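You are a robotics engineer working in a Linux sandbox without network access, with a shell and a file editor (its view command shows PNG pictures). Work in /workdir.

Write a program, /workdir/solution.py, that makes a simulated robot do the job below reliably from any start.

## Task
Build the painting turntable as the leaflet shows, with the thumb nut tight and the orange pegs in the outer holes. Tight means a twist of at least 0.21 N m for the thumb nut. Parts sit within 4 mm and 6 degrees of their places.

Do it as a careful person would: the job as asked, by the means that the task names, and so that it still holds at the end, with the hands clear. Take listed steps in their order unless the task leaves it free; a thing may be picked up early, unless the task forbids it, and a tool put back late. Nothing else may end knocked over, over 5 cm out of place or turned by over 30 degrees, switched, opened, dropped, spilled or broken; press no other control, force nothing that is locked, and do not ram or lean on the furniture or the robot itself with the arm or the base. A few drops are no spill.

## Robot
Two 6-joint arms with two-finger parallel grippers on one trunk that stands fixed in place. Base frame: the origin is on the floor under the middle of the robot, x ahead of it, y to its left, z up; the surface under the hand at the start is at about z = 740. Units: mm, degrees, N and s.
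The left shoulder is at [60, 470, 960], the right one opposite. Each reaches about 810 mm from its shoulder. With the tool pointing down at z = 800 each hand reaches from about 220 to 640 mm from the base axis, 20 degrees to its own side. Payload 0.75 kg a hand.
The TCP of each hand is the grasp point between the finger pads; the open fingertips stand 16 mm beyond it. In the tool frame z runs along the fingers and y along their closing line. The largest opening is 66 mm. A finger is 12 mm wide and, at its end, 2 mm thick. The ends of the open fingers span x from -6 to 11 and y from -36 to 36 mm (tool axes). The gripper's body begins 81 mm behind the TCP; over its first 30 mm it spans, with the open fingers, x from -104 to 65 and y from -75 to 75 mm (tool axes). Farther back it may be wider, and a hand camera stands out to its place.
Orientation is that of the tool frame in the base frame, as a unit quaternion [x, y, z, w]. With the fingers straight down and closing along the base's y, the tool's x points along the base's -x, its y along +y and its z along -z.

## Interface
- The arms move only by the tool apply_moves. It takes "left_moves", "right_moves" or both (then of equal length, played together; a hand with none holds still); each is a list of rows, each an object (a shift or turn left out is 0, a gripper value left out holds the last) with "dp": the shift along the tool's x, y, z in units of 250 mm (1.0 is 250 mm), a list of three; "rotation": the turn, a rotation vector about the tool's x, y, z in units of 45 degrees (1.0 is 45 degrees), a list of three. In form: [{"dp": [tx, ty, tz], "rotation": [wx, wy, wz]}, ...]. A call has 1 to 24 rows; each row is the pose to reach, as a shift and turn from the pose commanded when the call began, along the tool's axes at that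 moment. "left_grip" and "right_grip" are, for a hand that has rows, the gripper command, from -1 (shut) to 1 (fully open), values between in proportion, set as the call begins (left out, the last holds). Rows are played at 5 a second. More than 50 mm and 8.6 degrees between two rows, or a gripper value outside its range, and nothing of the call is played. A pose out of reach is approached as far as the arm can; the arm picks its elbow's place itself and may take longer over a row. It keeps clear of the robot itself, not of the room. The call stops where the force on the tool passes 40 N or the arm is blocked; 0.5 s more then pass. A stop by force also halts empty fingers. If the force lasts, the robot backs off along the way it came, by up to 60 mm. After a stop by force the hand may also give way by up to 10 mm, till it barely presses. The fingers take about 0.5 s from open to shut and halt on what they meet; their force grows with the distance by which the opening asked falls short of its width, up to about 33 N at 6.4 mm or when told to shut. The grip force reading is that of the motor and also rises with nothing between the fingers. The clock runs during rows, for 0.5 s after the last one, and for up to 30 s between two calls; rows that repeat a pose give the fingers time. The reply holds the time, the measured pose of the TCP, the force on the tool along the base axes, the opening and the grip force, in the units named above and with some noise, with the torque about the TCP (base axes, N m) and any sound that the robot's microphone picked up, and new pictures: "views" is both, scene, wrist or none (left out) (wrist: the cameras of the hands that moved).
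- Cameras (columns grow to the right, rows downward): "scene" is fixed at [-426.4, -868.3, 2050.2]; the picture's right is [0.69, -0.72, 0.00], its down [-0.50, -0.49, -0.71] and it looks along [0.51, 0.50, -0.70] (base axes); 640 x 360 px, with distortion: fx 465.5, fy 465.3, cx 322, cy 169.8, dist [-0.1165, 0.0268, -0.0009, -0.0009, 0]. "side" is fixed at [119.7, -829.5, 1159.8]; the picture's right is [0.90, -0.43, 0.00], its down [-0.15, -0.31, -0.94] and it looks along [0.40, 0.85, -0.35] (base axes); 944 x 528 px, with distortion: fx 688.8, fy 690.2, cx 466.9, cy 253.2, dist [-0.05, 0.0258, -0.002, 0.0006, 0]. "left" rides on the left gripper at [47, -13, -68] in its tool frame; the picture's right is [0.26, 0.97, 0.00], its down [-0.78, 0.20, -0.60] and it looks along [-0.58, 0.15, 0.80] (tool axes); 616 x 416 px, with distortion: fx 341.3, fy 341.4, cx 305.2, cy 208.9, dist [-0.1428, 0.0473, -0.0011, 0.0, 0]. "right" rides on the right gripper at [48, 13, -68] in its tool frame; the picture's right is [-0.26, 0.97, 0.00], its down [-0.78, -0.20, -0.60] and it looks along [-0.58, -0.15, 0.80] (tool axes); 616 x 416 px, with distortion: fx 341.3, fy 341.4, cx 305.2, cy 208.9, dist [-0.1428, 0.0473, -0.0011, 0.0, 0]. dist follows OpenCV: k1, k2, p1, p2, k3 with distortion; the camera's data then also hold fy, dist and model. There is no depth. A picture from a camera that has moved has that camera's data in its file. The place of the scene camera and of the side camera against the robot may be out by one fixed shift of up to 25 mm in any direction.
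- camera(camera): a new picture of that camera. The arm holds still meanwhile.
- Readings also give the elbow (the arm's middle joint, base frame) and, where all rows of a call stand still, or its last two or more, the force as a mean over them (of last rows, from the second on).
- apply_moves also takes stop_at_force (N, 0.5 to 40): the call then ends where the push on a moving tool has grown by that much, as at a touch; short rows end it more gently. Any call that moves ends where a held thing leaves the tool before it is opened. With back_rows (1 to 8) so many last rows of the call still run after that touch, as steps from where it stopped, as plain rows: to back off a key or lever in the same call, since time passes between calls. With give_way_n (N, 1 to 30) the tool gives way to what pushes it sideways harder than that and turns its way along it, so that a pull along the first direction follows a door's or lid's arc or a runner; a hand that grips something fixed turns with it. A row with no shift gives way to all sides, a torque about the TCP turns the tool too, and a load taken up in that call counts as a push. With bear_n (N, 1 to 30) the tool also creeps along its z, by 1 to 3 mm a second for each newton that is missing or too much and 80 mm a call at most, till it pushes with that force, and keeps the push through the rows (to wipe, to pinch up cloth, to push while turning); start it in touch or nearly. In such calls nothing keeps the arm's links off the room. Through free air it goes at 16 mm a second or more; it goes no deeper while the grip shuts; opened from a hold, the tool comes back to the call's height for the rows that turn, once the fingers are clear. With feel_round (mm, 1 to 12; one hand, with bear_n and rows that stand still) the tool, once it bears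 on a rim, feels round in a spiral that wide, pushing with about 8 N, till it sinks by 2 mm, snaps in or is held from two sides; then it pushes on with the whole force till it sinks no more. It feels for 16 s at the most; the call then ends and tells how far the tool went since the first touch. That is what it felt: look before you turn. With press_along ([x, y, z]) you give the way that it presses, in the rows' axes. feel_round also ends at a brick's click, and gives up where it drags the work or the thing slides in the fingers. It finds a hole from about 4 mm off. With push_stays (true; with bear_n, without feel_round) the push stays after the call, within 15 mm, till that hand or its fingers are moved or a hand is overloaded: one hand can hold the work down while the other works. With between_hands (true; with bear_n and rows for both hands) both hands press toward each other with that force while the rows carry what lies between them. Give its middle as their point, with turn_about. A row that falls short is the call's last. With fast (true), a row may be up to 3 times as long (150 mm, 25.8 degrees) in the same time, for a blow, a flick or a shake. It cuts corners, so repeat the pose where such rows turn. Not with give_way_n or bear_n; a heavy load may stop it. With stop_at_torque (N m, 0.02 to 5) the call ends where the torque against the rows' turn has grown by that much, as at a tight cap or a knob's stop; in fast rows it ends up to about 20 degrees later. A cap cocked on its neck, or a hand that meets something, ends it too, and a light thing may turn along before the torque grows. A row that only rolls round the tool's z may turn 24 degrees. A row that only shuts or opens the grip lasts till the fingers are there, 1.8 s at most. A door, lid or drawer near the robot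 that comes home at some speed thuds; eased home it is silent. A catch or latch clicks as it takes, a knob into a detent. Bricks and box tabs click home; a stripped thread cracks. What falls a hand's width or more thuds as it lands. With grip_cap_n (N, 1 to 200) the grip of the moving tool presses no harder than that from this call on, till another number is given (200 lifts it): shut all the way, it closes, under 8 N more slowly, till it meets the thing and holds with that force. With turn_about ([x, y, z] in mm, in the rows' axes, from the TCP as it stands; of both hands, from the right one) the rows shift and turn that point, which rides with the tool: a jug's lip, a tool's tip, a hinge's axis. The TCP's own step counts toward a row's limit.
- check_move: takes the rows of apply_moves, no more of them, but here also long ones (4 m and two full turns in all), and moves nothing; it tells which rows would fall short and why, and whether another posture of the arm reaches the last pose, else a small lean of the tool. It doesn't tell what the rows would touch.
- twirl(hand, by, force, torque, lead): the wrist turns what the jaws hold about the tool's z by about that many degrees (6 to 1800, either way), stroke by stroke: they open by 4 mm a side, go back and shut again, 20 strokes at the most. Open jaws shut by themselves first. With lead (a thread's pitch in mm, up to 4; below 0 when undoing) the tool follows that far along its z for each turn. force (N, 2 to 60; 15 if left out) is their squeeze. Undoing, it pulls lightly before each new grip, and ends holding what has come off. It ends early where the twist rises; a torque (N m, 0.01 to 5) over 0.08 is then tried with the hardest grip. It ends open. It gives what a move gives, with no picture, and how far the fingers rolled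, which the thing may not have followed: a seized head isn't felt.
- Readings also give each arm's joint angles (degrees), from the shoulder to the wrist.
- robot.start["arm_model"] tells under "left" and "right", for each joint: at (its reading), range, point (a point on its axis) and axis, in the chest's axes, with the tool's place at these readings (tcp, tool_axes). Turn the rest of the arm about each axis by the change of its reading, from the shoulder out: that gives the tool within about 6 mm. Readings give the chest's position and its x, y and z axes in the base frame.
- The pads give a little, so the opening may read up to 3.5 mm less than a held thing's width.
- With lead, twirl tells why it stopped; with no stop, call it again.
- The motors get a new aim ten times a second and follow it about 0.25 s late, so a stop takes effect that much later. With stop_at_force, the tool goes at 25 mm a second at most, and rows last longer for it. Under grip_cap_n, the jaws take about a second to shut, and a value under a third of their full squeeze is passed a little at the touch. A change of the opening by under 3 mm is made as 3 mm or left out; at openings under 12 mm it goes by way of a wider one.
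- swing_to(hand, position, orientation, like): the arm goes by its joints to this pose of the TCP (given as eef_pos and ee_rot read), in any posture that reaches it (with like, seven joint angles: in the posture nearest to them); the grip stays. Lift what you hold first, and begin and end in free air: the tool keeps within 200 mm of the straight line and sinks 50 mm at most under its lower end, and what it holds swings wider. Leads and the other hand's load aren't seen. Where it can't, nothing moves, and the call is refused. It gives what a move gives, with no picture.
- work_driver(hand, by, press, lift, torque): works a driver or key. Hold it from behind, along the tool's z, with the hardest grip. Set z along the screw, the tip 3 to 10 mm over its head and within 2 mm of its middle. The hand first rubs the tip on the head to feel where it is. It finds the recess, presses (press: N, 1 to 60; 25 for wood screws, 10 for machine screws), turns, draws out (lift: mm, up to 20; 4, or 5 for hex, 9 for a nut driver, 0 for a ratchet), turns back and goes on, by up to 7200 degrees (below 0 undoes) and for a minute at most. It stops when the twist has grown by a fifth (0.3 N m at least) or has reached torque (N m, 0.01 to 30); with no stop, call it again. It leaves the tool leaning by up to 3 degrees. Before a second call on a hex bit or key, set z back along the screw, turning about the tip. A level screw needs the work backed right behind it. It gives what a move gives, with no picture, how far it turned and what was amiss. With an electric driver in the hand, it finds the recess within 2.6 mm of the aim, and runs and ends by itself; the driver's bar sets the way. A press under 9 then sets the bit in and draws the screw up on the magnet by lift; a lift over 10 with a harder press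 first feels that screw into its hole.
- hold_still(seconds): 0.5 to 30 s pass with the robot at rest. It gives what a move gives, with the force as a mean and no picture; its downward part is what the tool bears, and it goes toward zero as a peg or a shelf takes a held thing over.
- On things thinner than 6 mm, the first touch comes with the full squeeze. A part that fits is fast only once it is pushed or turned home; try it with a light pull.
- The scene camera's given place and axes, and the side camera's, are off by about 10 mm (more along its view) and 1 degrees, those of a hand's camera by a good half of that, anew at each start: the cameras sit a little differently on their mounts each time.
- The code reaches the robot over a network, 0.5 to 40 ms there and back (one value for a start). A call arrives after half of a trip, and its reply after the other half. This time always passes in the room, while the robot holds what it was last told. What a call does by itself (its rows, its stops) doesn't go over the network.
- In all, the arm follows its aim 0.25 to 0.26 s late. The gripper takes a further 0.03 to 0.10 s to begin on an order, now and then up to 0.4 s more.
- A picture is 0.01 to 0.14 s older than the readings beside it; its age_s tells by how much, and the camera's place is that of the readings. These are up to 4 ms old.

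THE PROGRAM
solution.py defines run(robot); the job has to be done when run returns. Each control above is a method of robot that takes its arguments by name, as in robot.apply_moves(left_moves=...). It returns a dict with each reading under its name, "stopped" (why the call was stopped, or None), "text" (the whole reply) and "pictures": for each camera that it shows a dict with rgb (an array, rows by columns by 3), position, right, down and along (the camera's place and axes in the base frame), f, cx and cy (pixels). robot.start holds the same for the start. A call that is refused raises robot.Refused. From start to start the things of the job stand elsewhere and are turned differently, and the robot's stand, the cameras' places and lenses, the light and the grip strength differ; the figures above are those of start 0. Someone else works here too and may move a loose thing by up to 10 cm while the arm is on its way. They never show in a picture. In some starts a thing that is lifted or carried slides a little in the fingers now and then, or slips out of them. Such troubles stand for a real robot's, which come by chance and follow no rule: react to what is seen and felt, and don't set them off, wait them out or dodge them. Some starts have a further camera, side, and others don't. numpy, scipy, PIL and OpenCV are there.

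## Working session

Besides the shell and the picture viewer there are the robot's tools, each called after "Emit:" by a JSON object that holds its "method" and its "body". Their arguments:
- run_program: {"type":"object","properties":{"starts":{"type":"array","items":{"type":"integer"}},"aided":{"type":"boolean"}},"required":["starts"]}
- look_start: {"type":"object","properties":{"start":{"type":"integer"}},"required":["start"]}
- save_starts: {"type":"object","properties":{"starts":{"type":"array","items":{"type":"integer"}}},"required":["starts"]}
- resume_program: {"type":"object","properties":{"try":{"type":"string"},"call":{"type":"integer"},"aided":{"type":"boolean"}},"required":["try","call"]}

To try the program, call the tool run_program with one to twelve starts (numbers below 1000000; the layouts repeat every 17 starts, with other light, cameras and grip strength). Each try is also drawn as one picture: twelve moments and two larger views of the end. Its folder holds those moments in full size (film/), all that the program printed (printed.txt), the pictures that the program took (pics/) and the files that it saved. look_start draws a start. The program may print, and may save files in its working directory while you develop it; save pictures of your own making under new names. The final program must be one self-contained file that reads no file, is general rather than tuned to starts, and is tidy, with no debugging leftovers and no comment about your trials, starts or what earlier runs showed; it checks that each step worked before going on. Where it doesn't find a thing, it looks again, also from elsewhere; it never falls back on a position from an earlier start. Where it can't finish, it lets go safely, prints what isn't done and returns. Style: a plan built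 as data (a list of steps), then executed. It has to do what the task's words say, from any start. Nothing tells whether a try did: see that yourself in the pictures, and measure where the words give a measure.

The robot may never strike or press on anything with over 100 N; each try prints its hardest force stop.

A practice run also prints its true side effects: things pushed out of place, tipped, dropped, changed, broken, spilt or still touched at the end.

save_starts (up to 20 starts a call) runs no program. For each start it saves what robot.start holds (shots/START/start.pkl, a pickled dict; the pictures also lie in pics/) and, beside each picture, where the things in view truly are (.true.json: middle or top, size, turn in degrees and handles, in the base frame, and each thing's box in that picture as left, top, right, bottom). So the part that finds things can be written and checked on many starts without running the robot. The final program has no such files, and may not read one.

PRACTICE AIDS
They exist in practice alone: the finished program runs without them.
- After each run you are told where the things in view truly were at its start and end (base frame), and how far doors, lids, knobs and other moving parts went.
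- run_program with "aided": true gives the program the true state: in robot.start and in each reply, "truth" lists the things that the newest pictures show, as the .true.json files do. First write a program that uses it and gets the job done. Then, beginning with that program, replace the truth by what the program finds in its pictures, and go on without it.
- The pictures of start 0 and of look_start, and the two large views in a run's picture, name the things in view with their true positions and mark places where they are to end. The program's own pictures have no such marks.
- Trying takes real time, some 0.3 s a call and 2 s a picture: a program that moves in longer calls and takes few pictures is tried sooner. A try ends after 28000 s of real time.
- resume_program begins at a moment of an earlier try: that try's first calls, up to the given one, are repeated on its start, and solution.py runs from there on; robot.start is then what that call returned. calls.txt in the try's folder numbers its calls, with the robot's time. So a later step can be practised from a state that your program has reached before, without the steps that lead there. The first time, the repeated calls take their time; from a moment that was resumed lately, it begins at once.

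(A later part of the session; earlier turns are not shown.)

```bash
cd /workdir; ls; wc -l src/*.py; cat src/a_geometry.py src/b_arm.py
```

```text
build.py
dev
pics
runs
shots
solution.py
src
start0
tmp
  100 src/a_geometry.py
  204 src/b_arm.py
  296 src/c_shapes.py
  249 src/d_picture.py
  124 src/e_calibration.py
  226 src/f_finding.py
  321 src/g_handling.py
  160 src/h_building.py
  406 src/i_fitting.py
   43 src/j_plan.py
 2129 total
"""Builds the painting turntable with two arms and their hand cameras.

The hands first calibrate themselves on the white base. The base is then drawn
into the reach of both arms, each part is found, taken, measured in the hand and
set in its place in the leaflet's order, and every step is checked by sight or feel.
Lengths are in mm, angles in degrees and poses are 4 x 4 matrices.
"""
import itertools
from dataclasses import dataclass
from functools import lru_cache

import cv2
import numpy as np
from scipy.spatial import ConvexHull
from scipy.spatial.transform import Rotation

TABLE = 740.0
UP = np.array([0.0, 0.0, 1.0])
norm = np.linalg.norm
inv = np.linalg.inv


class Trouble(Exception):
    """A step has not worked."""


# ---------------------------------------------------------------- geometry

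def shift(x=0.0, y=0.0, z=0.0):
    pose = np.eye(4)
    pose[:3, 3] = x, y, z
    return pose


def turn(axis, degrees):
    """A turn about the x, y or z axis."""
    i, j = {'x': (1, 2), 'y': (2, 0), 'z': (0, 1)}[axis]
    c, s = np.cos(np.radians(degrees)), np.sin(np.radians(degrees))
    pose = np.eye(4)
    pose[i, i], pose[i, j], pose[j, i], pose[j, j] = c, -s, s, c
    return pose


def motion(step):
    """The pose of a shift and a rotation vector, six numbers."""
    pose = shift(*step[:3])
    pose[:3, :3] = cv2.Rodrigues(np.radians(np.asarray(step[3:6], float)))[0]
    return pose


def step_of(pose):
    """The inverse of motion."""
    return np.r_[pose[:3, 3], Rotation.from_matrix(pose[:3, :3]).as_rotvec(degrees=True)]


def put(pose, points):
    return np.asarray(points, float) @ pose[:3, :3].T + pose[:3, 3]


def at(pose):
    return pose[:3, 3]


def unit(vectors):
    vectors = np.asarray(vectors, float)
    return vectors / np.maximum(norm(vectors, axis=-1, keepdims=True), 1e-9)


def bearing_of(vector):
    return np.degrees(np.arctan2(vector[1], vector[0]))


def yaw_of(pose):
    return bearing_of(pose[:3, 0])


def lean_of(pose):
    return np.degrees(np.arccos(np.clip(pose[2, 2], -1, 1)))


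def wrap(degrees, period=360.0):
    return (degrees + period / 2) % period - period / 2


def lifted(pose, height):
    return shift(z=height) @ pose


def between(start, end, share):
    """The pose that lies this share of the straight way from start to end."""
    return start @ motion(step_of(inv(start) @ end) * share)


def spread(half, step):
    """Values from -half to half, through 0, about a step apart."""
    count = int(np.ceil(half / step - 1e-9))
    return np.linspace(-half, half, 2 * count + 1)


DOWN = turn('y', 180)


# ---------------------------------------------------------------- the arms

UPPER_ARM = np.array([59.55, 0.0, 300.0])
FOREARM, HAND = 300.0, 199.75
JOINT_LOW = np.array([-170.0, -95.0, 29.0, -162.0, 16.0, -169.0])
JOINT_HIGH = np.array([170.0, 66.5, 168.0, 162.0, 120.0, 169.0])
STIFFNESS = np.array([0.75, 4.6, 4.0, 0.25, 1.5, 0.15])    # N m per degree
FRICTION = np.array([0.12, 0.7, 0.25, 0.05, 0.1, 0.1])    # degrees that a joint trails
SAG = np.array([0.0, 0.2, 0.0, 0.0, 0.0, 0.0])
RUN_UP = np.array([0.5, 1.6, 1.0, 0.8, 0.8, 0.8])
TIP = np.array([2.4, 0.0, 16.0])
WIDEST = 66.0


class Arm:
    """One arm: its kinematics, its calibration and its moves.

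    Joint angles are kept as the motors read them; poses are true ones, that is
    with the calibrated offsets of the joints applied.
    """

    def __init__(self, robot, side):
        self.robot, self.side = robot, side
        start = robot.start
        self.shoulder = np.add(start['chest position'], start['arm_model'][side]['point'][1])
        self.sign = 1 if side == 'left' else -1
        self.offsets = np.zeros(6)
        self.bias = -SAG
        self.white = np.full(3, 190.0)
        self.read(start)
        self.start_afresh()
        self.load = self.station = None
        self.free_height = TABLE
        self.mount = inv(self.chain(self.joints)[-1]) @ camera_pose(start['pictures'][side])

    def start_afresh(self):
        self.command, self.goal = self.joints.copy(), self.joints.copy()
        self.heading = np.zeros(6)

    def chain(self, joints):
        """The frames of the shoulder, the elbow, the wrist and the tool."""
        shoulder = shift(*self.shoulder) @ turn('z', joints[0]) @ turn('y', joints[1])
        elbow = shoulder @ shift(*UPPER_ARM) @ turn('y', joints[2])
        wrist = elbow @ shift(z=FOREARM) @ turn('z', joints[3]) @ turn('y', joints[4])
        return shoulder, elbow, wrist, wrist @ shift(z=HAND) @ turn('z', joints[5])

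    def solve(self, pose):
        """The joint angles of a tool pose, elbow up; None where it is too far."""
        wrist = at(pose) - pose[:3, 2] * HAND - self.shoulder
        upper, crook = norm(UPPER_ARM), np.arctan2(UPPER_ARM[0], UPPER_ARM[2])
        cosine = (wrist @ wrist - upper ** 2 - FOREARM ** 2) / (2 * upper * FOREARM)
        if cosine > 1:
            return None
        bend = np.arccos(cosine)
        rise = np.arctan2(norm(wrist[:2]), wrist[2])
        rise -= np.arctan2(FOREARM * np.sin(bend), upper + FOREARM * np.cos(bend))
        waist = bearing_of(wrist)
        rest = (turn('z', waist) @ turn('y', np.degrees(rise + bend))).T @ pose
        return np.array([waist, np.degrees(rise - crook), np.degrees(bend + crook),
                         bearing_of(rest[:2, 2]), lean_of(rest),
                         bearing_of([-rest[2, 0], rest[2, 1]])])

    def pose_at(self, joints):
        return self.chain(joints + self.offsets)[-1]

    def joints_for(self, pose, slack=0.0):
        """The motor angles of a true pose; None outside the working range."""
        joints = self.solve(pose)
        if joints is None:
            return None
        joints = joints - self.offsets
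        inside = np.all(joints >= JOINT_LOW - slack) and np.all(joints <= JOINT_HIGH + slack)
        return joints if inside else None

    @property
    def pose(self):
        return self.pose_at(self.joints)

    @property
    def hand(self):
        return hand_shape(round(self.width))

    def read(self, reply):
        pose = shift(*reply[self.side + '_eef_pos'])
        pose[:3, :3] = Rotation.from_quat(reply[self.side + '_ee_rot']).as_matrix()
        self.joints = self.solve(pose)
        self.width = reply[self.side + '_gripper_width']
        self.force = np.array(reply.get(self.side + '_mean force', reply[self.side + '_force']))
        self.reply = reply

    def play(self, commands, **options):
        """Sends joint commands as rows of tool poses."""
        for first in range(0, len(commands), 24):
            part = commands[first:first + 24]
            back = inv(self.chain(self.command)[-1])
            steps = [step_of(back @ self.chain(joints)[-1]) for joints in part]
            rows = [{'dp': list(s[:3] / 250), 'rotation': list(s[3:] / 45)} for s in steps]
            self.read(self.robot.apply_moves(**{self.side + '_moves': rows}, **options))
            self.command = part[-1]
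            if self.reply['stopped'] or any('out of reach' in key for key in self.reply):
                self.start_afresh()
                raise Trouble('the %s arm was stopped' % self.side)

    def rows_to(self, start, end, pace):
        """Joint commands from start to end, no more than pace mm apart."""
        for count in itertools.count(1):
            rows = np.linspace(start, end, count + 1)
            poses = [self.chain(joints)[-1] for joints in rows]
            steps = np.array([step_of(inv(a) @ b) for a, b in zip(poses, poses[1:])])
            if (norm(steps[:, :3], axis=1).max() <= pace
                    and norm(steps[:, 3:], axis=1).max() <= min(8.0, pace / 4)):
                return list(rows[1:])

    def aim(self, goal, noticed):
        """The command for a goal: it leads each joint by what that joint trails."""
        self.heading = np.where(np.abs(goal - self.goal) > noticed, np.sign(goal - self.goal), self.heading)
        self.goal = goal
        return goal + self.bias + self.heading * FRICTION

    def follow(self, waypoints, paces):
        rows = [self.command]
        for joints, pace in zip(waypoints, paces):
            rows += self.rows_to(rows[-1], self.aim(joints, 0.25), pace)
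            rows.append(rows[-1])
        self.play(rows[1:])
        likely = self.joints - SAG + self.heading * FRICTION
        note('  lag', self.side, (at(self.pose_at(likely)) - at(self.pose_at(self.command))).round(1))  # dbg
        if norm(at(self.pose_at(likely)) - at(self.pose_at(self.command))) > 9:    # the robot has eased its aim
            self.command, self.bias = likely, -SAG

    def needed(self, pose):
        joints = self.joints_for(pose, slack=1.5)
        if joints is None:
            raise Trouble('a place is out of the reach of the %s arm' % self.side)
        return joints

    def yielding(self, force):
        """How far the commands must lead the soft joints to push with this force."""
        levers = [(at(self.pose_at(self.joints + 0.1 * nudge)) - at(self.pose)) / np.radians(0.1)
                  for nudge in np.eye(6)]
        return np.array(levers) @ force / 1000 / STIFFNESS

    def steer(self, pose, learn=0.0, force=(0, 0, 0), pace=6.0):
        """A short straight move, with a push on top; a share of its miss is made up from then on."""
        command = self.aim(self.needed(pose), 0.05) + self.yielding(force)
        self.play(self.rows_to(self.command, command, pace), give_way_n=30)
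        self.bias = self.bias + learn * (self.goal - self.joints)
        trace(self, pose, learn, force)  # dbg

    def peck(self, pose, clear=0.0, learn=0.0):
        """Comes straight down on a pose, after a run-up that is done clear mm above it.

        The joints stick and slip on small corrections, but trail alike after like moves.
        """
        heights = np.linspace(clear + 10, 0, int(np.ceil(clear / 5)) + 3)
        path = [self.needed(lifted(pose, height)) for height in heights]
        self.goal, self.heading = path[-1], np.where(path[-1] - path[-2] < -0.015, -1.0, 1.0)
        back = 0.4 * (path[0] - path[1]) - self.heading * RUN_UP
        rows = [joints + self.bias + self.heading * FRICTION
                for joints in [path[0] + back] * 2 + [path[0] + back / 2] + path]
        self.play(self.rows_to(self.command, rows[0], 12.0) + rows[1:], give_way_n=30)
        self.bias = self.bias + learn * (self.goal - self.joints)
        trace(self, pose, learn, 0)  # dbg

    def sink(self, pose, heights):
        """Goes straight on through these heights above a pose, with no new aim."""
        path = np.array([self.needed(lifted(pose, height)) for height in heights])
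        self.play(list(self.command + path[1:] - path[0]), give_way_n=30)
        self.goal = path[-1]
        trace(self, lifted(pose, heights[-1]), 0, 0)  # dbg

    def tug(self, pose):
        """Adds the way to a pose to the command, so that the pull grows until something gives."""
        self.play(self.rows_to(self.command, self.command + self.needed(pose) - self.joints, 6.0), give_way_n=30)

    def roll(self, angle):
        """Turns the wrist alone; returns the twist that it then meets, in N m."""
        self.play(self.rows_to(self.command, self.command + angle * np.eye(6)[5], 32.0), give_way_n=30)
        self.goal[5] = self.joints[5]
        return (self.reply[self.side + '_ft_torque'][2] + STIFFNESS[5] * (self.command - self.joints)[5]) / 2

    def relax(self):
        """Stops pushing."""
        self.goal, self.heading = self.joints.copy(), np.zeros(6)
        self.steer(self.pose, pace=8.0)

    def miss(self, pose, point=TIP):
        return put(self.pose, point) - put(pose, point)

    def settle(self, pose, within=0.6, point=TIP):
        """Pecks until a point that rides with the tool comes down near enough its place."""
        for number, learn in enumerate([0.9, 0.6, 0.5] + [0.35] * 7):
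            self.peck(pose, learn=learn)
            if number and norm(self.miss(pose, point) * (1, 1, 0.25), axis=-1).max() < within + max(0, number - 3) / 8:
                break

    def grip(self, width):
        self.play([self.command] * 3, **{self.side + '_grip': float(np.clip(2 * width / WIDEST - 1, -1, 1))})

    def look(self):
        self.play([self.command], views='wrist')
        return Picture(self)
```

```bash
cd /workdir; cat src/c_shapes.py src/d_picture.py
```

```text
# ---------------------------------------------------------------- shapes

MOST_FACES = 18
FAR = 30.0


def solid(corners):
    """The face planes of a convex body, padded to one length."""
    planes = np.unique(ConvexHull(corners).equations.round(5), axis=0)
    return planes[np.arange(MOST_FACES) % len(planes)]


def cuboid(xs, ys, zs):
    return np.array(list(itertools.product(xs, ys, zs)), float)


def ring(radius, z, count, x=0.0, y=0.0):
    angles = np.arange(count) * 2 * np.pi / count
    return np.c_[x + radius * np.cos(angles), y + radius * np.sin(angles), np.full(count, z)]


def distance_to(solids, points):
    """For each point, about how far it lies outside the nearest of the solids."""
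    return (solids[..., :3] @ points.T + solids[..., 3:]).max(1).min(0)


class Shape:
    """A rigid thing: convex solids, edges that a camera sees, and coloured spots."""

    def __init__(self, name, colour=None, spacing=2.0):
        self.name, self.colour, self.spacing = name, colour, spacing
        self.solids = np.zeros((0, MOST_FACES, 4))
        self.skin = np.zeros((0, 3))
        self.edges = np.zeros((0, 7))
        self.spots = np.zeros((0, 3))
        self.drums = []

    def body(self, corners):
        self.solids = np.r_[self.solids, [solid(corners)]]
        self.skin = np.r_[self.skin, corners]

    def samples(self, a, b, weight):
        a, b = np.array(a, float), np.array(b, float)
        count = max(1, round(norm(b - a) / self.spacing))
        points = a + (b - a) * (np.arange(count)[:, None] + 0.5) / count
        return np.c_[points, np.tile(np.r_[unit(b - a), weight], (count, 1))]

    def line(self, a, b, weight=1.0):
        self.edges = np.r_[self.edges, self.samples(a, b, weight)]

    def loop(self, corners, weight=1.0):
        for a, b in zip(corners, np.roll(corners, -1, 0)):
            self.line(a, b, weight)

    def rectangle(self, xs, ys, z, weight=1.0):
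        self.loop(cuboid(xs, ys, [z])[[0, 1, 3, 2]], weight)

    def circle(self, radius, z, x=0.0, y=0.0, weight=1.0):
        count = max(10, round(2 * np.pi * radius / self.spacing))
        tangents = np.cross(UP, ring(1, 0, count))
        self.edges = np.r_[self.edges, np.c_[ring(radius, z, count, x, y), tangents,
                                             np.full(count, weight)]]

    def block(self, xs, ys, zs, top=1.0, sides=0.5, bottom=0.5):
        self.body(cuboid(xs, ys, zs))
        self.rectangle(xs, ys, zs[1], top)
        self.rectangle(xs, ys, zs[0], bottom)
        for x, y in itertools.product(xs, ys):
            self.line((x, y, zs[0]), (x, y, zs[1]), sides)

    def drum(self, radius, zs, top=1.0, sides=1.0, bottom=1.0):
        self.body(np.r_[ring(radius, zs[0], 16), ring(radius, zs[1], 16)])
        self.circle(radius, zs[1], weight=top)
        self.circle(radius, zs[0], weight=bottom)
        self.drums.append((radius, zs, sides))

    def paint(self, *points):
        self.spots = np.vstack([self.spots, *points])

    def join(self, other, pose):
        self.solids = np.r_[self.solids, other.solids_at(pose)]
        self.skin = np.r_[self.skin, put(pose, other.skin)]
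        points, directions, weights = np.split(other.edges, [3, 6], 1)
        self.edges = np.r_[self.edges, np.c_[put(pose, points), directions @ pose[:3, :3].T, weights]]

    def outline(self, eye):
        """The edge samples as seen from the eye: point, direction and weight."""
        edges = [self.edges]
        for radius, zs, weight in self.drums:
            if norm(eye[:2]) > 1.5 * radius:
                half = np.degrees(np.arccos(radius / norm(eye[:2])))
                for angle in bearing_of(eye) + np.array([half, -half]):
                    ends = put(turn('z', angle), cuboid([radius], [0], zs))
                    edges.append(self.samples(*ends, weight))
        edges = np.vstack(edges)
        return edges[edges[:, 6] > 0]

    @property
    def size(self):
        return np.ptp(self.skin[:, :2], axis=0).max()

    def solids_at(self, pose):
        return self.solids @ inv(pose)

    def points_at(self, pose):
        return put(pose, np.r_[self.skin, self.edges[:, :3]])

    def gap_to(self, points):
        """How near these points, given in its own axes, come to it; FAR at the most."""
        near = np.all((points > self.skin.min(0) - FAR) & (points < self.skin.max(0) + FAR), axis=1)
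        return min(distance_to(self.solids, points[near]).min(), FAR) if near.any() else FAR


BASE_HEIGHT, SOCKETS, PIN_HEIGHT = 28.0, 100.0, 29.0
BEARING_HEIGHT, HUB_BODY, HUB_HEIGHT = 9.0, 26.0, 48.0
ARM_HEIGHT, OUTER_HOLE = 12.0, 72.0
PEG_PIN, PEG_COLLAR, PEG_HEIGHT = 10.0, 16.0, 33.0
NUT_HEIGHT = 16.0
POST_HEIGHT = 96.0
PANEL_HALF, PANEL_HEIGHT = 94.0, 80.0
STRIP_HEIGHT = 17.0


def base_shape():
    """Its origin is the middle of the top face; the other parts' is at the bottom."""
    shape = Shape('base', 'grey', 5.0)
    shape.block((-120, 120), (-120, 120), (-BASE_HEIGHT, 0), sides=0, bottom=0.2)
    for x, y in itertools.product((-SOCKETS, SOCKETS), repeat=2):
        shape.rectangle((x - 12, x + 12), (y - 12, y + 12), 0)
    shape.spacing = 2.0
    shape.drum(4.9, (0, PIN_HEIGHT - 3), top=0, bottom=0.5)
    return shape


def bearing_shape():
    shape = Shape('bearing', 'red')
    shape.drum(15, (0, 9), top=0.5, sides=0.2, bottom=0.2)
    shape.circle(12.5, 9)
    shape.circle(8, 9)
    shape.paint(ring(10.3, 9, 20))
    return shape


def hub_shape():
    shape = Shape('hub', 'grey', 2.5)
    shape.drum(29, (0, HUB_BODY), sides=0.2, bottom=0.2)
    shape.spacing = 2.0
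    shape.drum(4, (HUB_BODY, HUB_HEIGHT), top=0.3, sides=0.7, bottom=0.5)
    for x, y in itertools.product((-16, 16), repeat=2):
        shape.block((x - 4, x + 4), (y - 4, y + 4), (HUB_BODY, HUB_BODY + 8), 0.6, 0.6, 0.6)
    shape.paint(ring(26, HUB_BODY, 20), ring(12, HUB_BODY, 8))
    return shape


def cross_arm_shape():
    """With its notch up."""
    shape = Shape('cross arm', 'wood', 3.0)
    for sign in (-1, 1):
        xs = sorted((sign * 11.3, sign * 85))
        shape.block(xs, (-11, 11), (0, ARM_HEIGHT), top=0, sides=0.4, bottom=0)
        shape.line((sign * 11.3, -11, ARM_HEIGHT), (sign * 11.3, 11, ARM_HEIGHT), 0.6)
        for z in (0, ARM_HEIGHT):
            shape.line((sign * 85, -11, z), (sign * 85, 11, z))
            for x, radius in itertools.product((46, OUTER_HOLE), (3.2, 4.6)):
                sunk = (4.6 - radius) * (1 if z == 0 else -1)
                shape.circle(radius, z + sunk, sign * x, weight=0.5)
            shape.paint(cuboid(sign * np.array([18, 28, 36, 55, 63, 81]), (-7, 7), [z]))
        shape.line((-85, sign * 11, 0), (85, sign * 11, 0))
        for y in (-11, 11):
            shape.line((xs[0], y, ARM_HEIGHT), (xs[1], y, ARM_HEIGHT))
    shape.block((-11.3, 11.3), (-11, 11), (0, 6), top=0.4, sides=0, bottom=0)
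    shape.circle(4.6, 0)
    shape.circle(4.6, 6, weight=0.6)
    return shape


def nut_shape():
    shape = Shape('thumb nut', 'black')
    rims = [put(turn('z', 15), ring(16.1, z, 12)) for z in (2.6, NUT_HEIGHT)]
    shape.body(np.vstack(rims))
    shape.body(np.r_[ring(8, 0, 8), ring(8, 2.6, 8)])
    shape.drums.append((15.9, (2.6, NUT_HEIGHT), 0.5))
    for rim, weight in zip(rims, (0.7, 1.0)):
        shape.loop(rim, weight)
    shape.circle(4.2, NUT_HEIGHT, weight=0.7)
    shape.paint(ring(11, NUT_HEIGHT, 14), ring(15.6, 9, 12))
    return shape


def peg_shape():
    shape = Shape('peg', 'orange', 1.5)
    shape.drum(2.9, (0, PEG_PIN), top=0, sides=0.7, bottom=0.3)
    shape.drum(9, (PEG_PIN, PEG_COLLAR), top=0.7)
    shape.drum(6.5, (PEG_COLLAR, PEG_HEIGHT), bottom=0.3)
    shape.paint(ring(4, PEG_HEIGHT, 6), ring(9, 13, 10), ring(7.7, PEG_COLLAR, 8),
                ring(6.5, 21, 8), ring(6.5, 29, 8))
    return shape


def strip_shape():
    shape = Shape('peg strip', 'wood', 4.0)
    shape.block((-95, 95), (-20, 20), (0, STRIP_HEIGHT))
    for x in (-67.5, -22.5, 22.5, 67.5):
        shape.circle(3.6, STRIP_HEIGHT, x, weight=0.5)
    shape.paint(cuboid(np.linspace(-88, 88, 9), (-15, 15), [STRIP_HEIGHT]))
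    return shape


def post_shape():
    shape = Shape('post', 'grey', 1.8)
    shape.body(cuboid((-10, 10), (-10, 10), (0, POST_HEIGHT)))
    side = [(10, -10, 0), (10, -2.4, 0), (5, -2.4, 0), (5, 2.4, 0), (10, 2.4, 0)]
    section = np.vstack([put(turn('z', angle), side) for angle in (0, 90, 180, 270)])
    shape.loop(section + UP * POST_HEIGHT)
    shape.loop(section, 0.6)
    shape.spacing = 5.0
    for x, y, _ in section[np.abs(section).max(1) > 9]:
        shape.line((x, y, 0), (x, y, POST_HEIGHT), 0.7)
    shape.paint(*[cuboid((-r, r), (-r, r), (0, POST_HEIGHT)) for r in (2, 5, 8)])
    return shape


def panel_shape():
    shape = Shape('panel', 'blue', 4.0)
    half = np.array([(PANEL_HALF - 4, 0, 0), (PANEL_HALF, 0, 4), (PANEL_HALF, 0, PANEL_HEIGHT - 4),
                     (PANEL_HALF - 4, 0, PANEL_HEIGHT)])
    faces = [np.r_[half, half[::-1] * (-1, 1, 1)] + (0, y, 0) for y in (-1.5, 1.5)]
    shape.body(np.vstack(faces))
    for face in faces:
        for a, b, weight in zip(face, np.roll(face, -1, 0), (1, 0.7, 1, 1, 1, 0.7, 1, 0.3)):
            shape.line(a, b, weight)
    shape.spacing = 1.5
    for a, b in zip(*faces):
        shape.line(a, b)
    shape.paint(cuboid(np.linspace(-88, 88, 9), (-1.5, 1.5), (20, 50, 75)))
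    return shape


def leaflet_shape():
    """Its origin is the middle of the sheet's lower edge."""
    shape = Shape('leaflet', 'grey', 8.0)
    foot, top = cuboid([0], (-210, 210), [0]), cuboid([148.5], (210, -210), [257.2])
    shape.loop(np.r_[foot, top])
    shape.body(np.r_[foot, top, top * (1, 1, 0)])
    return shape


def block_shape(name, xs, ys, zs, spacing):
    shape = Shape(name, spacing=spacing)
    shape.block(xs, ys, zs)
    return shape


def finger_pieces(width, side):
    """The corners of the convex pieces of one finger, in the tool's axes."""
    sections = [((-2.5, 7.5), (-0.2, 1.3), 15.8), ((-10, 11.9), (1.8, 10.4), -5),
                ((-21, 18), (4.5, 23.5), -34), ((-30, 28), (6, 30), -50),
                ((-22, 22), (6, 30), -76)]
    slices = [cuboid(xs, side * (np.array(ys) + width / 2), [z]) for xs, ys, z in sections]
    return [np.r_[a, b] for a, b in zip(slices, slices[1:])]


def fingertips_shape(width):
    shape = Shape('fingertips', spacing=1.2)
    for side in (-1, 1):
        outline = np.array([(-13.4, 2.9, -15), (-2.4, -0.2, 15.8), (7.5, -0.2, 15.8),
                            (7.5, 1.2, 15.8), (11.7, 10.3, -5)])
        outline[:, 1] = side * (outline[:, 1] + width / 2)
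        for a, b, weight in zip(outline, outline[1:], (0.3, 2.0, 0.0, 0.6)):
            shape.line(a, b, weight)
    return shape


@lru_cache(None)
def hand_shape(width):
    """The fingers, the rail, both camera housings and the wrist."""
    shape = Shape('hand', spacing=7.0)
    pieces = finger_pieces(width, -1) + finger_pieces(width, 1)
    pieces += [cuboid((-24, 24), (-77, 77), (-100, -76)), cuboid((20, 65), (-24, 24), (-95, -72)),
               cuboid((-118, -40), (-26, 26), (-140, -97)), cuboid((-40, 40), (-40, 40), (-230, -100))]
    for corners in pieces:
        shape.body(corners)
        for i, j in itertools.combinations(range(8), 2):
            if i ^ j in (1, 2, 4):
                shape.line(corners[i], corners[j])
    return shape


BASE, BEARING, HUB, CROSS_ARM = base_shape(), bearing_shape(), hub_shape(), cross_arm_shape()
NUT, PEG, STRIP, POST, PANEL = nut_shape(), peg_shape(), strip_shape(), post_shape(), panel_shape()
LEAFLET = leaflet_shape()
RACK = block_shape('rack', (-72, 72), (-73, 73), (0, 28), 12.0)
STAND = block_shape('robot stand', (-300, 178), (-700, 700), (0, 98), 500.0)
NO_SOLIDS = np.zeros((0, MOST_FACES, 4))


# ---------------------------------------------------------------- pictures

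COLOUR_MIX = np.array([[0.33, 0.34, 0.33], [0.8, -0.8, 0.0], [0.0, -0.6, 0.6]], np.float32)

# The ranges of log(red / green), log(blue / green) and brightness, against the base's white.
COLOURS = {
    'red': ((0.6, 9), (-0.45, 0.3), (0.2, 9)),
    'orange': ((0.5, 9), (-9, -0.4), (0.15, 9)),
    'wood': ((0.05, 0.58), (-9, -0.17), (0.2, 9)),
    'grey': ((-0.1, 0.12), (-0.08, 0.2), (0.2, 9)),
    'black': ((-0.16, 0.3), (-0.3, 0.4), (-1, 0.33)),
    'blue': ((-9, -0.05), (0.18, 9), (0.0, 9)),
}


def camera_pose(picture):
    u, _, v = np.linalg.svd(np.array([picture['right'], picture['down'], picture['along']]).T)
    pose = shift(*picture['position'])
    pose[:3, :3] = u @ v
    return pose


def sample(image, pixels):
    """The image at these pixels, given as rows by columns by 2; 0 outside it."""
    pixels = np.asarray(pixels, np.float32)
    return cv2.remap(image, pixels[..., 0], pixels[..., 1], cv2.INTER_LINEAR)


def cover(mask, pixels):
    """Clears the convex patch of a mask that these pixels span."""
    cv2.fillConvexPoly(mask, cv2.convexHull(np.clip(pixels, -9999, 9999).round().astype(np.int32)), 0)


class Picture:
    """A picture of a hand camera, with the arm's state when it was taken."""

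    def __init__(self, arm):
        data = arm.reply['pictures'][arm.side]
        self.arm, self.joints, self.width = arm, arm.joints.copy(), arm.width
        self.rgb = np.ascontiguousarray(data['rgb'])
        self.focal = np.array([data['f'], data.get('fy', data['f'])])
        self.centre = np.array([data['cx'], data['cy']])
        self.distortion = data.get('dist', np.zeros(5))
        self.place()

    def place(self, hide_fingers=True):
        """Sets the camera's pose and the fingers' mask from the calibration."""
        self.tool = self.arm.pose_at(self.joints)
        self.pose = self.tool @ self.arm.mount
        Picture.grain.cache_clear()
        free = np.ones(self.rgb.shape[:2], np.uint8)
        if hide_fingers:
            for side in (-1, 1):
                for corners in finger_pieces(self.width, side)[:3]:
                    cover(free, self.project(put(self.tool, corners), reach=1.1))
        self.free = cv2.erode(free, np.ones((5, 5)), borderValue=0)

    def project(self, points, reach=2.0):
        local = (points - at(self.pose)) @ self.pose[:3, :3]
        flat = local[..., :2] / np.maximum(local[..., 2:], 3.0)
        x, y = flat[..., 0], flat[..., 1]
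        k1, k2, p1, p2, _ = self.distortion
        r = np.minimum(x * x + y * y, reach)
        skew = np.stack([2 * p1 * x * y + p2 * (r + 2 * x * x),
                         2 * p2 * x * y + p1 * (r + 2 * y * y)], -1)
        flat = flat * (1 + k1 * r + k2 * r * r)[..., None] + skew * (r < reach)[..., None]
        return flat * self.focal + self.centre

    def scale(self, point):
        """Pixels to the mm at this point."""
        return self.focal[0] / max(norm(point - at(self.pose)), 30.0)

    def in_view(self, points):
        return sample(self.free, self.project(points)[None])[0] > 0

    def unblocked(self, points, solids):
        """Whether the camera's ray to each point misses all the solids."""
        if not len(solids):
            return np.ones(len(points), bool)
        eye = at(self.pose)
        outside = (solids[..., :3] @ eye + solids[..., 3] + 0.3)[..., None]
        slope = solids[..., :3] @ (points - eye).T
        share = -outside / np.where(np.abs(slope) < 1e-9, 1e-9, slope)
        enters = np.where(slope < 0, share, 0).max(1)
        leaves = np.where(slope >= 0, share, 1).min(1)
        return ~((enters > 0) & (enters < np.minimum(leaves, 1))).any(0)

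    @lru_cache(6)
    def mixed(self):
        return cv2.GaussianBlur(self.rgb.astype(np.float32) @ COLOUR_MIX.T, (0, 0), 0.6)

    @lru_cache(16)
    def grain(self, blur):
        """How clear an edge is at each pixel, times (cos, sin) of twice its direction."""
        if blur:
            return cv2.GaussianBlur(self.grain(0), (0, 0), blur) * np.float32(0.8 + 0.4 * blur)
        level = 8 * (self.mixed()[..., :1] + 25)
        gx, gy = cv2.Sobel(self.mixed(), -1, 1, 0) / level, cv2.Sobel(self.mixed(), -1, 0, 1) / level
        total = np.ones(3, np.float32)
        xx, yy, xy = (gx * gx) @ total, (gy * gy) @ total, (gx * gy) @ total
        return np.dstack([xx - yy, 2 * xy]) * (self.free / (xx + yy + 0.05 ** 2))[..., None]

    @lru_cache(24)
    def colour(self, name):
        """How well each pixel has the named colour, from 0 to 1."""
        smooth = cv2.GaussianBlur(self.rgb, (0, 0), 0.8)
        red, green, blue = cv2.split(smooth / self.arm.white.astype(np.float32) + 0.02)
        measures = np.log(red / green), np.log(blue / green), np.maximum(np.maximum(red, green), blue)
        share = self.free.astype(np.float32)
        for values, (low, high), soft in zip(measures, COLOURS[name], (0.08, 0.08, 0.1)):
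            share *= np.clip(0.5 + np.minimum(values - low, high - values) / soft, 0, 1)
        if name == 'grey':
            share[smooth.min(2) > 235] = 1
        return share

    def edge_near(self, pixels, normals, reach):
        """How far along each normal the best edge lies, and whether there is one."""
        steps = np.arange(-reach - 1.5, reach + 1.6, 0.5)
        lines = pixels[:, None] + steps[:, None] * normals[:, None]
        along = normals[:, None, ::-1] * (1, -1)
        profile = sum(sample(self.mixed(), lines + k * along) for k in (-1, 0, 1)) / 3
        change = norm(profile[:, 4:] - profile[:, :-4], axis=2)
        clear = (change / (profile[:, 2:-2, 0] + 25))[:, 1:-1]
        before, here, after = change[:, :-2], change[:, 1:-1], change[:, 2:]
        peak = (here >= before) & (here > after) & (here > 5) & (clear > 0.06)
        peak &= sample(self.free, lines[:, 3:-3]) > 0
        steps = steps[3:-3]
        merit = peak * np.sqrt(np.minimum(clear, 0.6)) * np.exp(-(steps / reach) ** 2)
        best = np.arange(len(pixels)), merit.argmax(1)
        bend = np.minimum(before[best] - 2 * here[best] + after[best], -1e-6)
        return steps[best[1]] + 0.25 * (before[best] - after[best]) / bend, merit[best] > 0


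class Sight:
    """What one picture can show of a shape at a pose, and how that shifts with the pose."""

    def __init__(self, picture, shape, pose, others=NO_SOLIDS):
        self.picture, self.shape = picture, shape
        edges = shape.outline(put(inv(pose), at(picture.pose)))
        points = put(pose, np.r_[edges[:, :3], shape.spots])
        seen = picture.unblocked(points, shape.solids_at(pose))
        self.whole = edges[seen[:len(edges)], 6].sum()
        seen &= picture.in_view(points)
        if seen.any():
            seen[seen] = picture.unblocked(points[seen], others)
        self.edges, self.spots = edges[seen[:len(edges)]], shape.spots[seen[len(edges):]]
        self.weights = self.edges[:, 6]

    def trace(self, points, pose, pivot):
        """The points' pixels, and their change with a small step in the pivot's axes."""
        points = put(pose, points)
        moved = self.picture.project(points + 0.1 * np.r_[[[0, 0, 0]], pivot[:3, :3].T][:, None])
        slopes = (moved[1:] - moved[0]).transpose(1, 2, 0) / 0.1
        turns = np.radians(np.cross(put(inv(pivot), points)[:, None], slopes))
        return moved[0], np.concatenate([slopes, turns], 2)

    def trace_edges(self, pose, pivot):
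        pixels, slopes = self.trace(self.edges[:, :3], pose, pivot)
        along = np.einsum('nij,nj->ni', slopes[..., :3], self.edges[:, 3:6] @ (inv(pivot) @ pose)[:3, :3].T)
        return pixels, unit(along[:, ::-1] * (1, -1)), slopes


@dataclass
class Fit:
    pose: np.ndarray
    match: float          # the share of the visible edges that were found where expected
    seen: float           # the share of the edges that the best picture could show
    tint: float           # how well the spots have the shape's colour
    certainty: np.ndarray  # the information matrix of a step in the pivot's axes

    def good(self, match=0.5, seen=0.2, tint=0.4):
        return self.match >= match and self.seen >= seen and self.tint >= tint

    def sure(self, seen):
        """Enough for a thing that is expected there; glare may hide its colour."""
        return self.good(0.45, seen, 0.25) or self.good(0.6, seen, 0.0)


def grid(**halves):
    """Steps on a grid; each named axis has its half range and spacing."""
    axes = [spread(*halves[name]) if name in halves else [0.0]
            for name in ('x', 'y', 'z', 'rx', 'ry', 'rz')]
    return np.array(list(itertools.product(*axes)))


def seek(shape, poses, pictures, steps, fineness, others=NO_SOLIDS, pivot=None):
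    """The best of the poses, each tried with all the small steps, and its score."""
    best = -np.inf, poses[0]
    for pose in poses:
        frame = shift(*at(pose)) if pivot is None else pivot
        lines, spots, weight, count = np.zeros(len(steps)), np.zeros(len(steps)), 15.0, 3.0
        for picture in pictures:
            sight = Sight(picture, shape, pose, others)
            if len(sight.edges) < 5:
                continue
            blur = 2.0 ** np.clip(round(np.log2(0.6 * fineness * picture.scale(at(pose)))), 0, 3)
            pixels, normals, slopes = sight.trace_edges(pose, frame)
            wanted = np.c_[normals[:, 0] ** 2 - normals[:, 1] ** 2, 2 * normals.prod(1)]
            grain = sample(picture.grain(blur), pixels + np.tensordot(steps, slopes, (1, 2)))
            lines += np.minimum((grain * wanted).sum(2), 0.8) @ sight.weights
            weight += sight.weights.sum()
            if len(sight.spots):
                pixels, slopes = sight.trace(sight.spots, pose, frame)
                spots += sample(picture.colour(shape.colour),
                                pixels + np.tensordot(steps, slopes, (1, 2))).sum(1)
                count += len(pixels)
        scores = lines / weight + 0.5 * spots / count
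        if scores.max() > best[0]:
            best = scores.max(), frame @ motion(steps[scores.argmax()]) @ inv(frame) @ pose
    return best[1], best[0]


def refine(views, pose, doubt, others=NO_SOLIDS, pivot=None, reach=2.0):
    """Draws a pose onto the edges in the views, which are pairs of picture and shape.

    doubt is how far the pose may be out along and about the pivot's axes; reach is
    how far, in mm, the edges are first looked for.
    """
    pivot = shift(*at(pose)) if pivot is None else pivot
    prior, step, start = np.diag(1 / np.square(doubt)), np.zeros(6), pose
    for share in (1.0, 0.7, 0.5, 0.3, 0.0, 0.0):
        if share in (1.0, 0.3):
            sights = [Sight(picture, shape, pose, others) for picture, shape in views]
            sights = [sight for sight in sights if len(sight.edges) >= 5]
        if not sights:
            return Fit(start, 0.0, 0.0, 0.0, np.zeros((6, 6)))
        found = []
        for sight in sights:
            pixels, normals, slopes = sight.trace_edges(pose, pivot)
            span = round(max(2.0, share * reach * sight.picture.scale(at(pivot))))
            offsets, there = sight.picture.edge_near(pixels, normals, span)
            found.append(np.c_[np.einsum('ni,nij->nj', normals, slopes), offsets,
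                               there * sight.weights, np.full(len(pixels), 0.4 * span)])
        rows, offsets, weights, width = np.split(np.vstack(found), [6, 7, 8], 1)
        change = np.zeros(6)
        for _ in range(4):
            misses = offsets - rows @ change[:, None]
            weighted = rows * weights / (1 + (misses / width) ** 2) ** 2
            certainty = weighted.T @ rows
            change = np.linalg.solve(certainty + prior, weighted.T @ offsets[:, 0] - prior @ step)
        step += change
        pose = pivot @ motion(step) @ inv(pivot) @ start
    tints = [sample(s.picture.colour(s.shape.colour), s.picture.project(put(pose, s.spots))[None])[0]
             for s in sights if len(s.spots)]
    return Fit(pose, weights[np.abs(misses) < 1.2].sum() / sum(s.weights.sum() for s in sights),
               max(s.weights.sum() / s.whole for s in sights),
               np.concatenate(tints).mean() if tints else 1.0, certainty)
```

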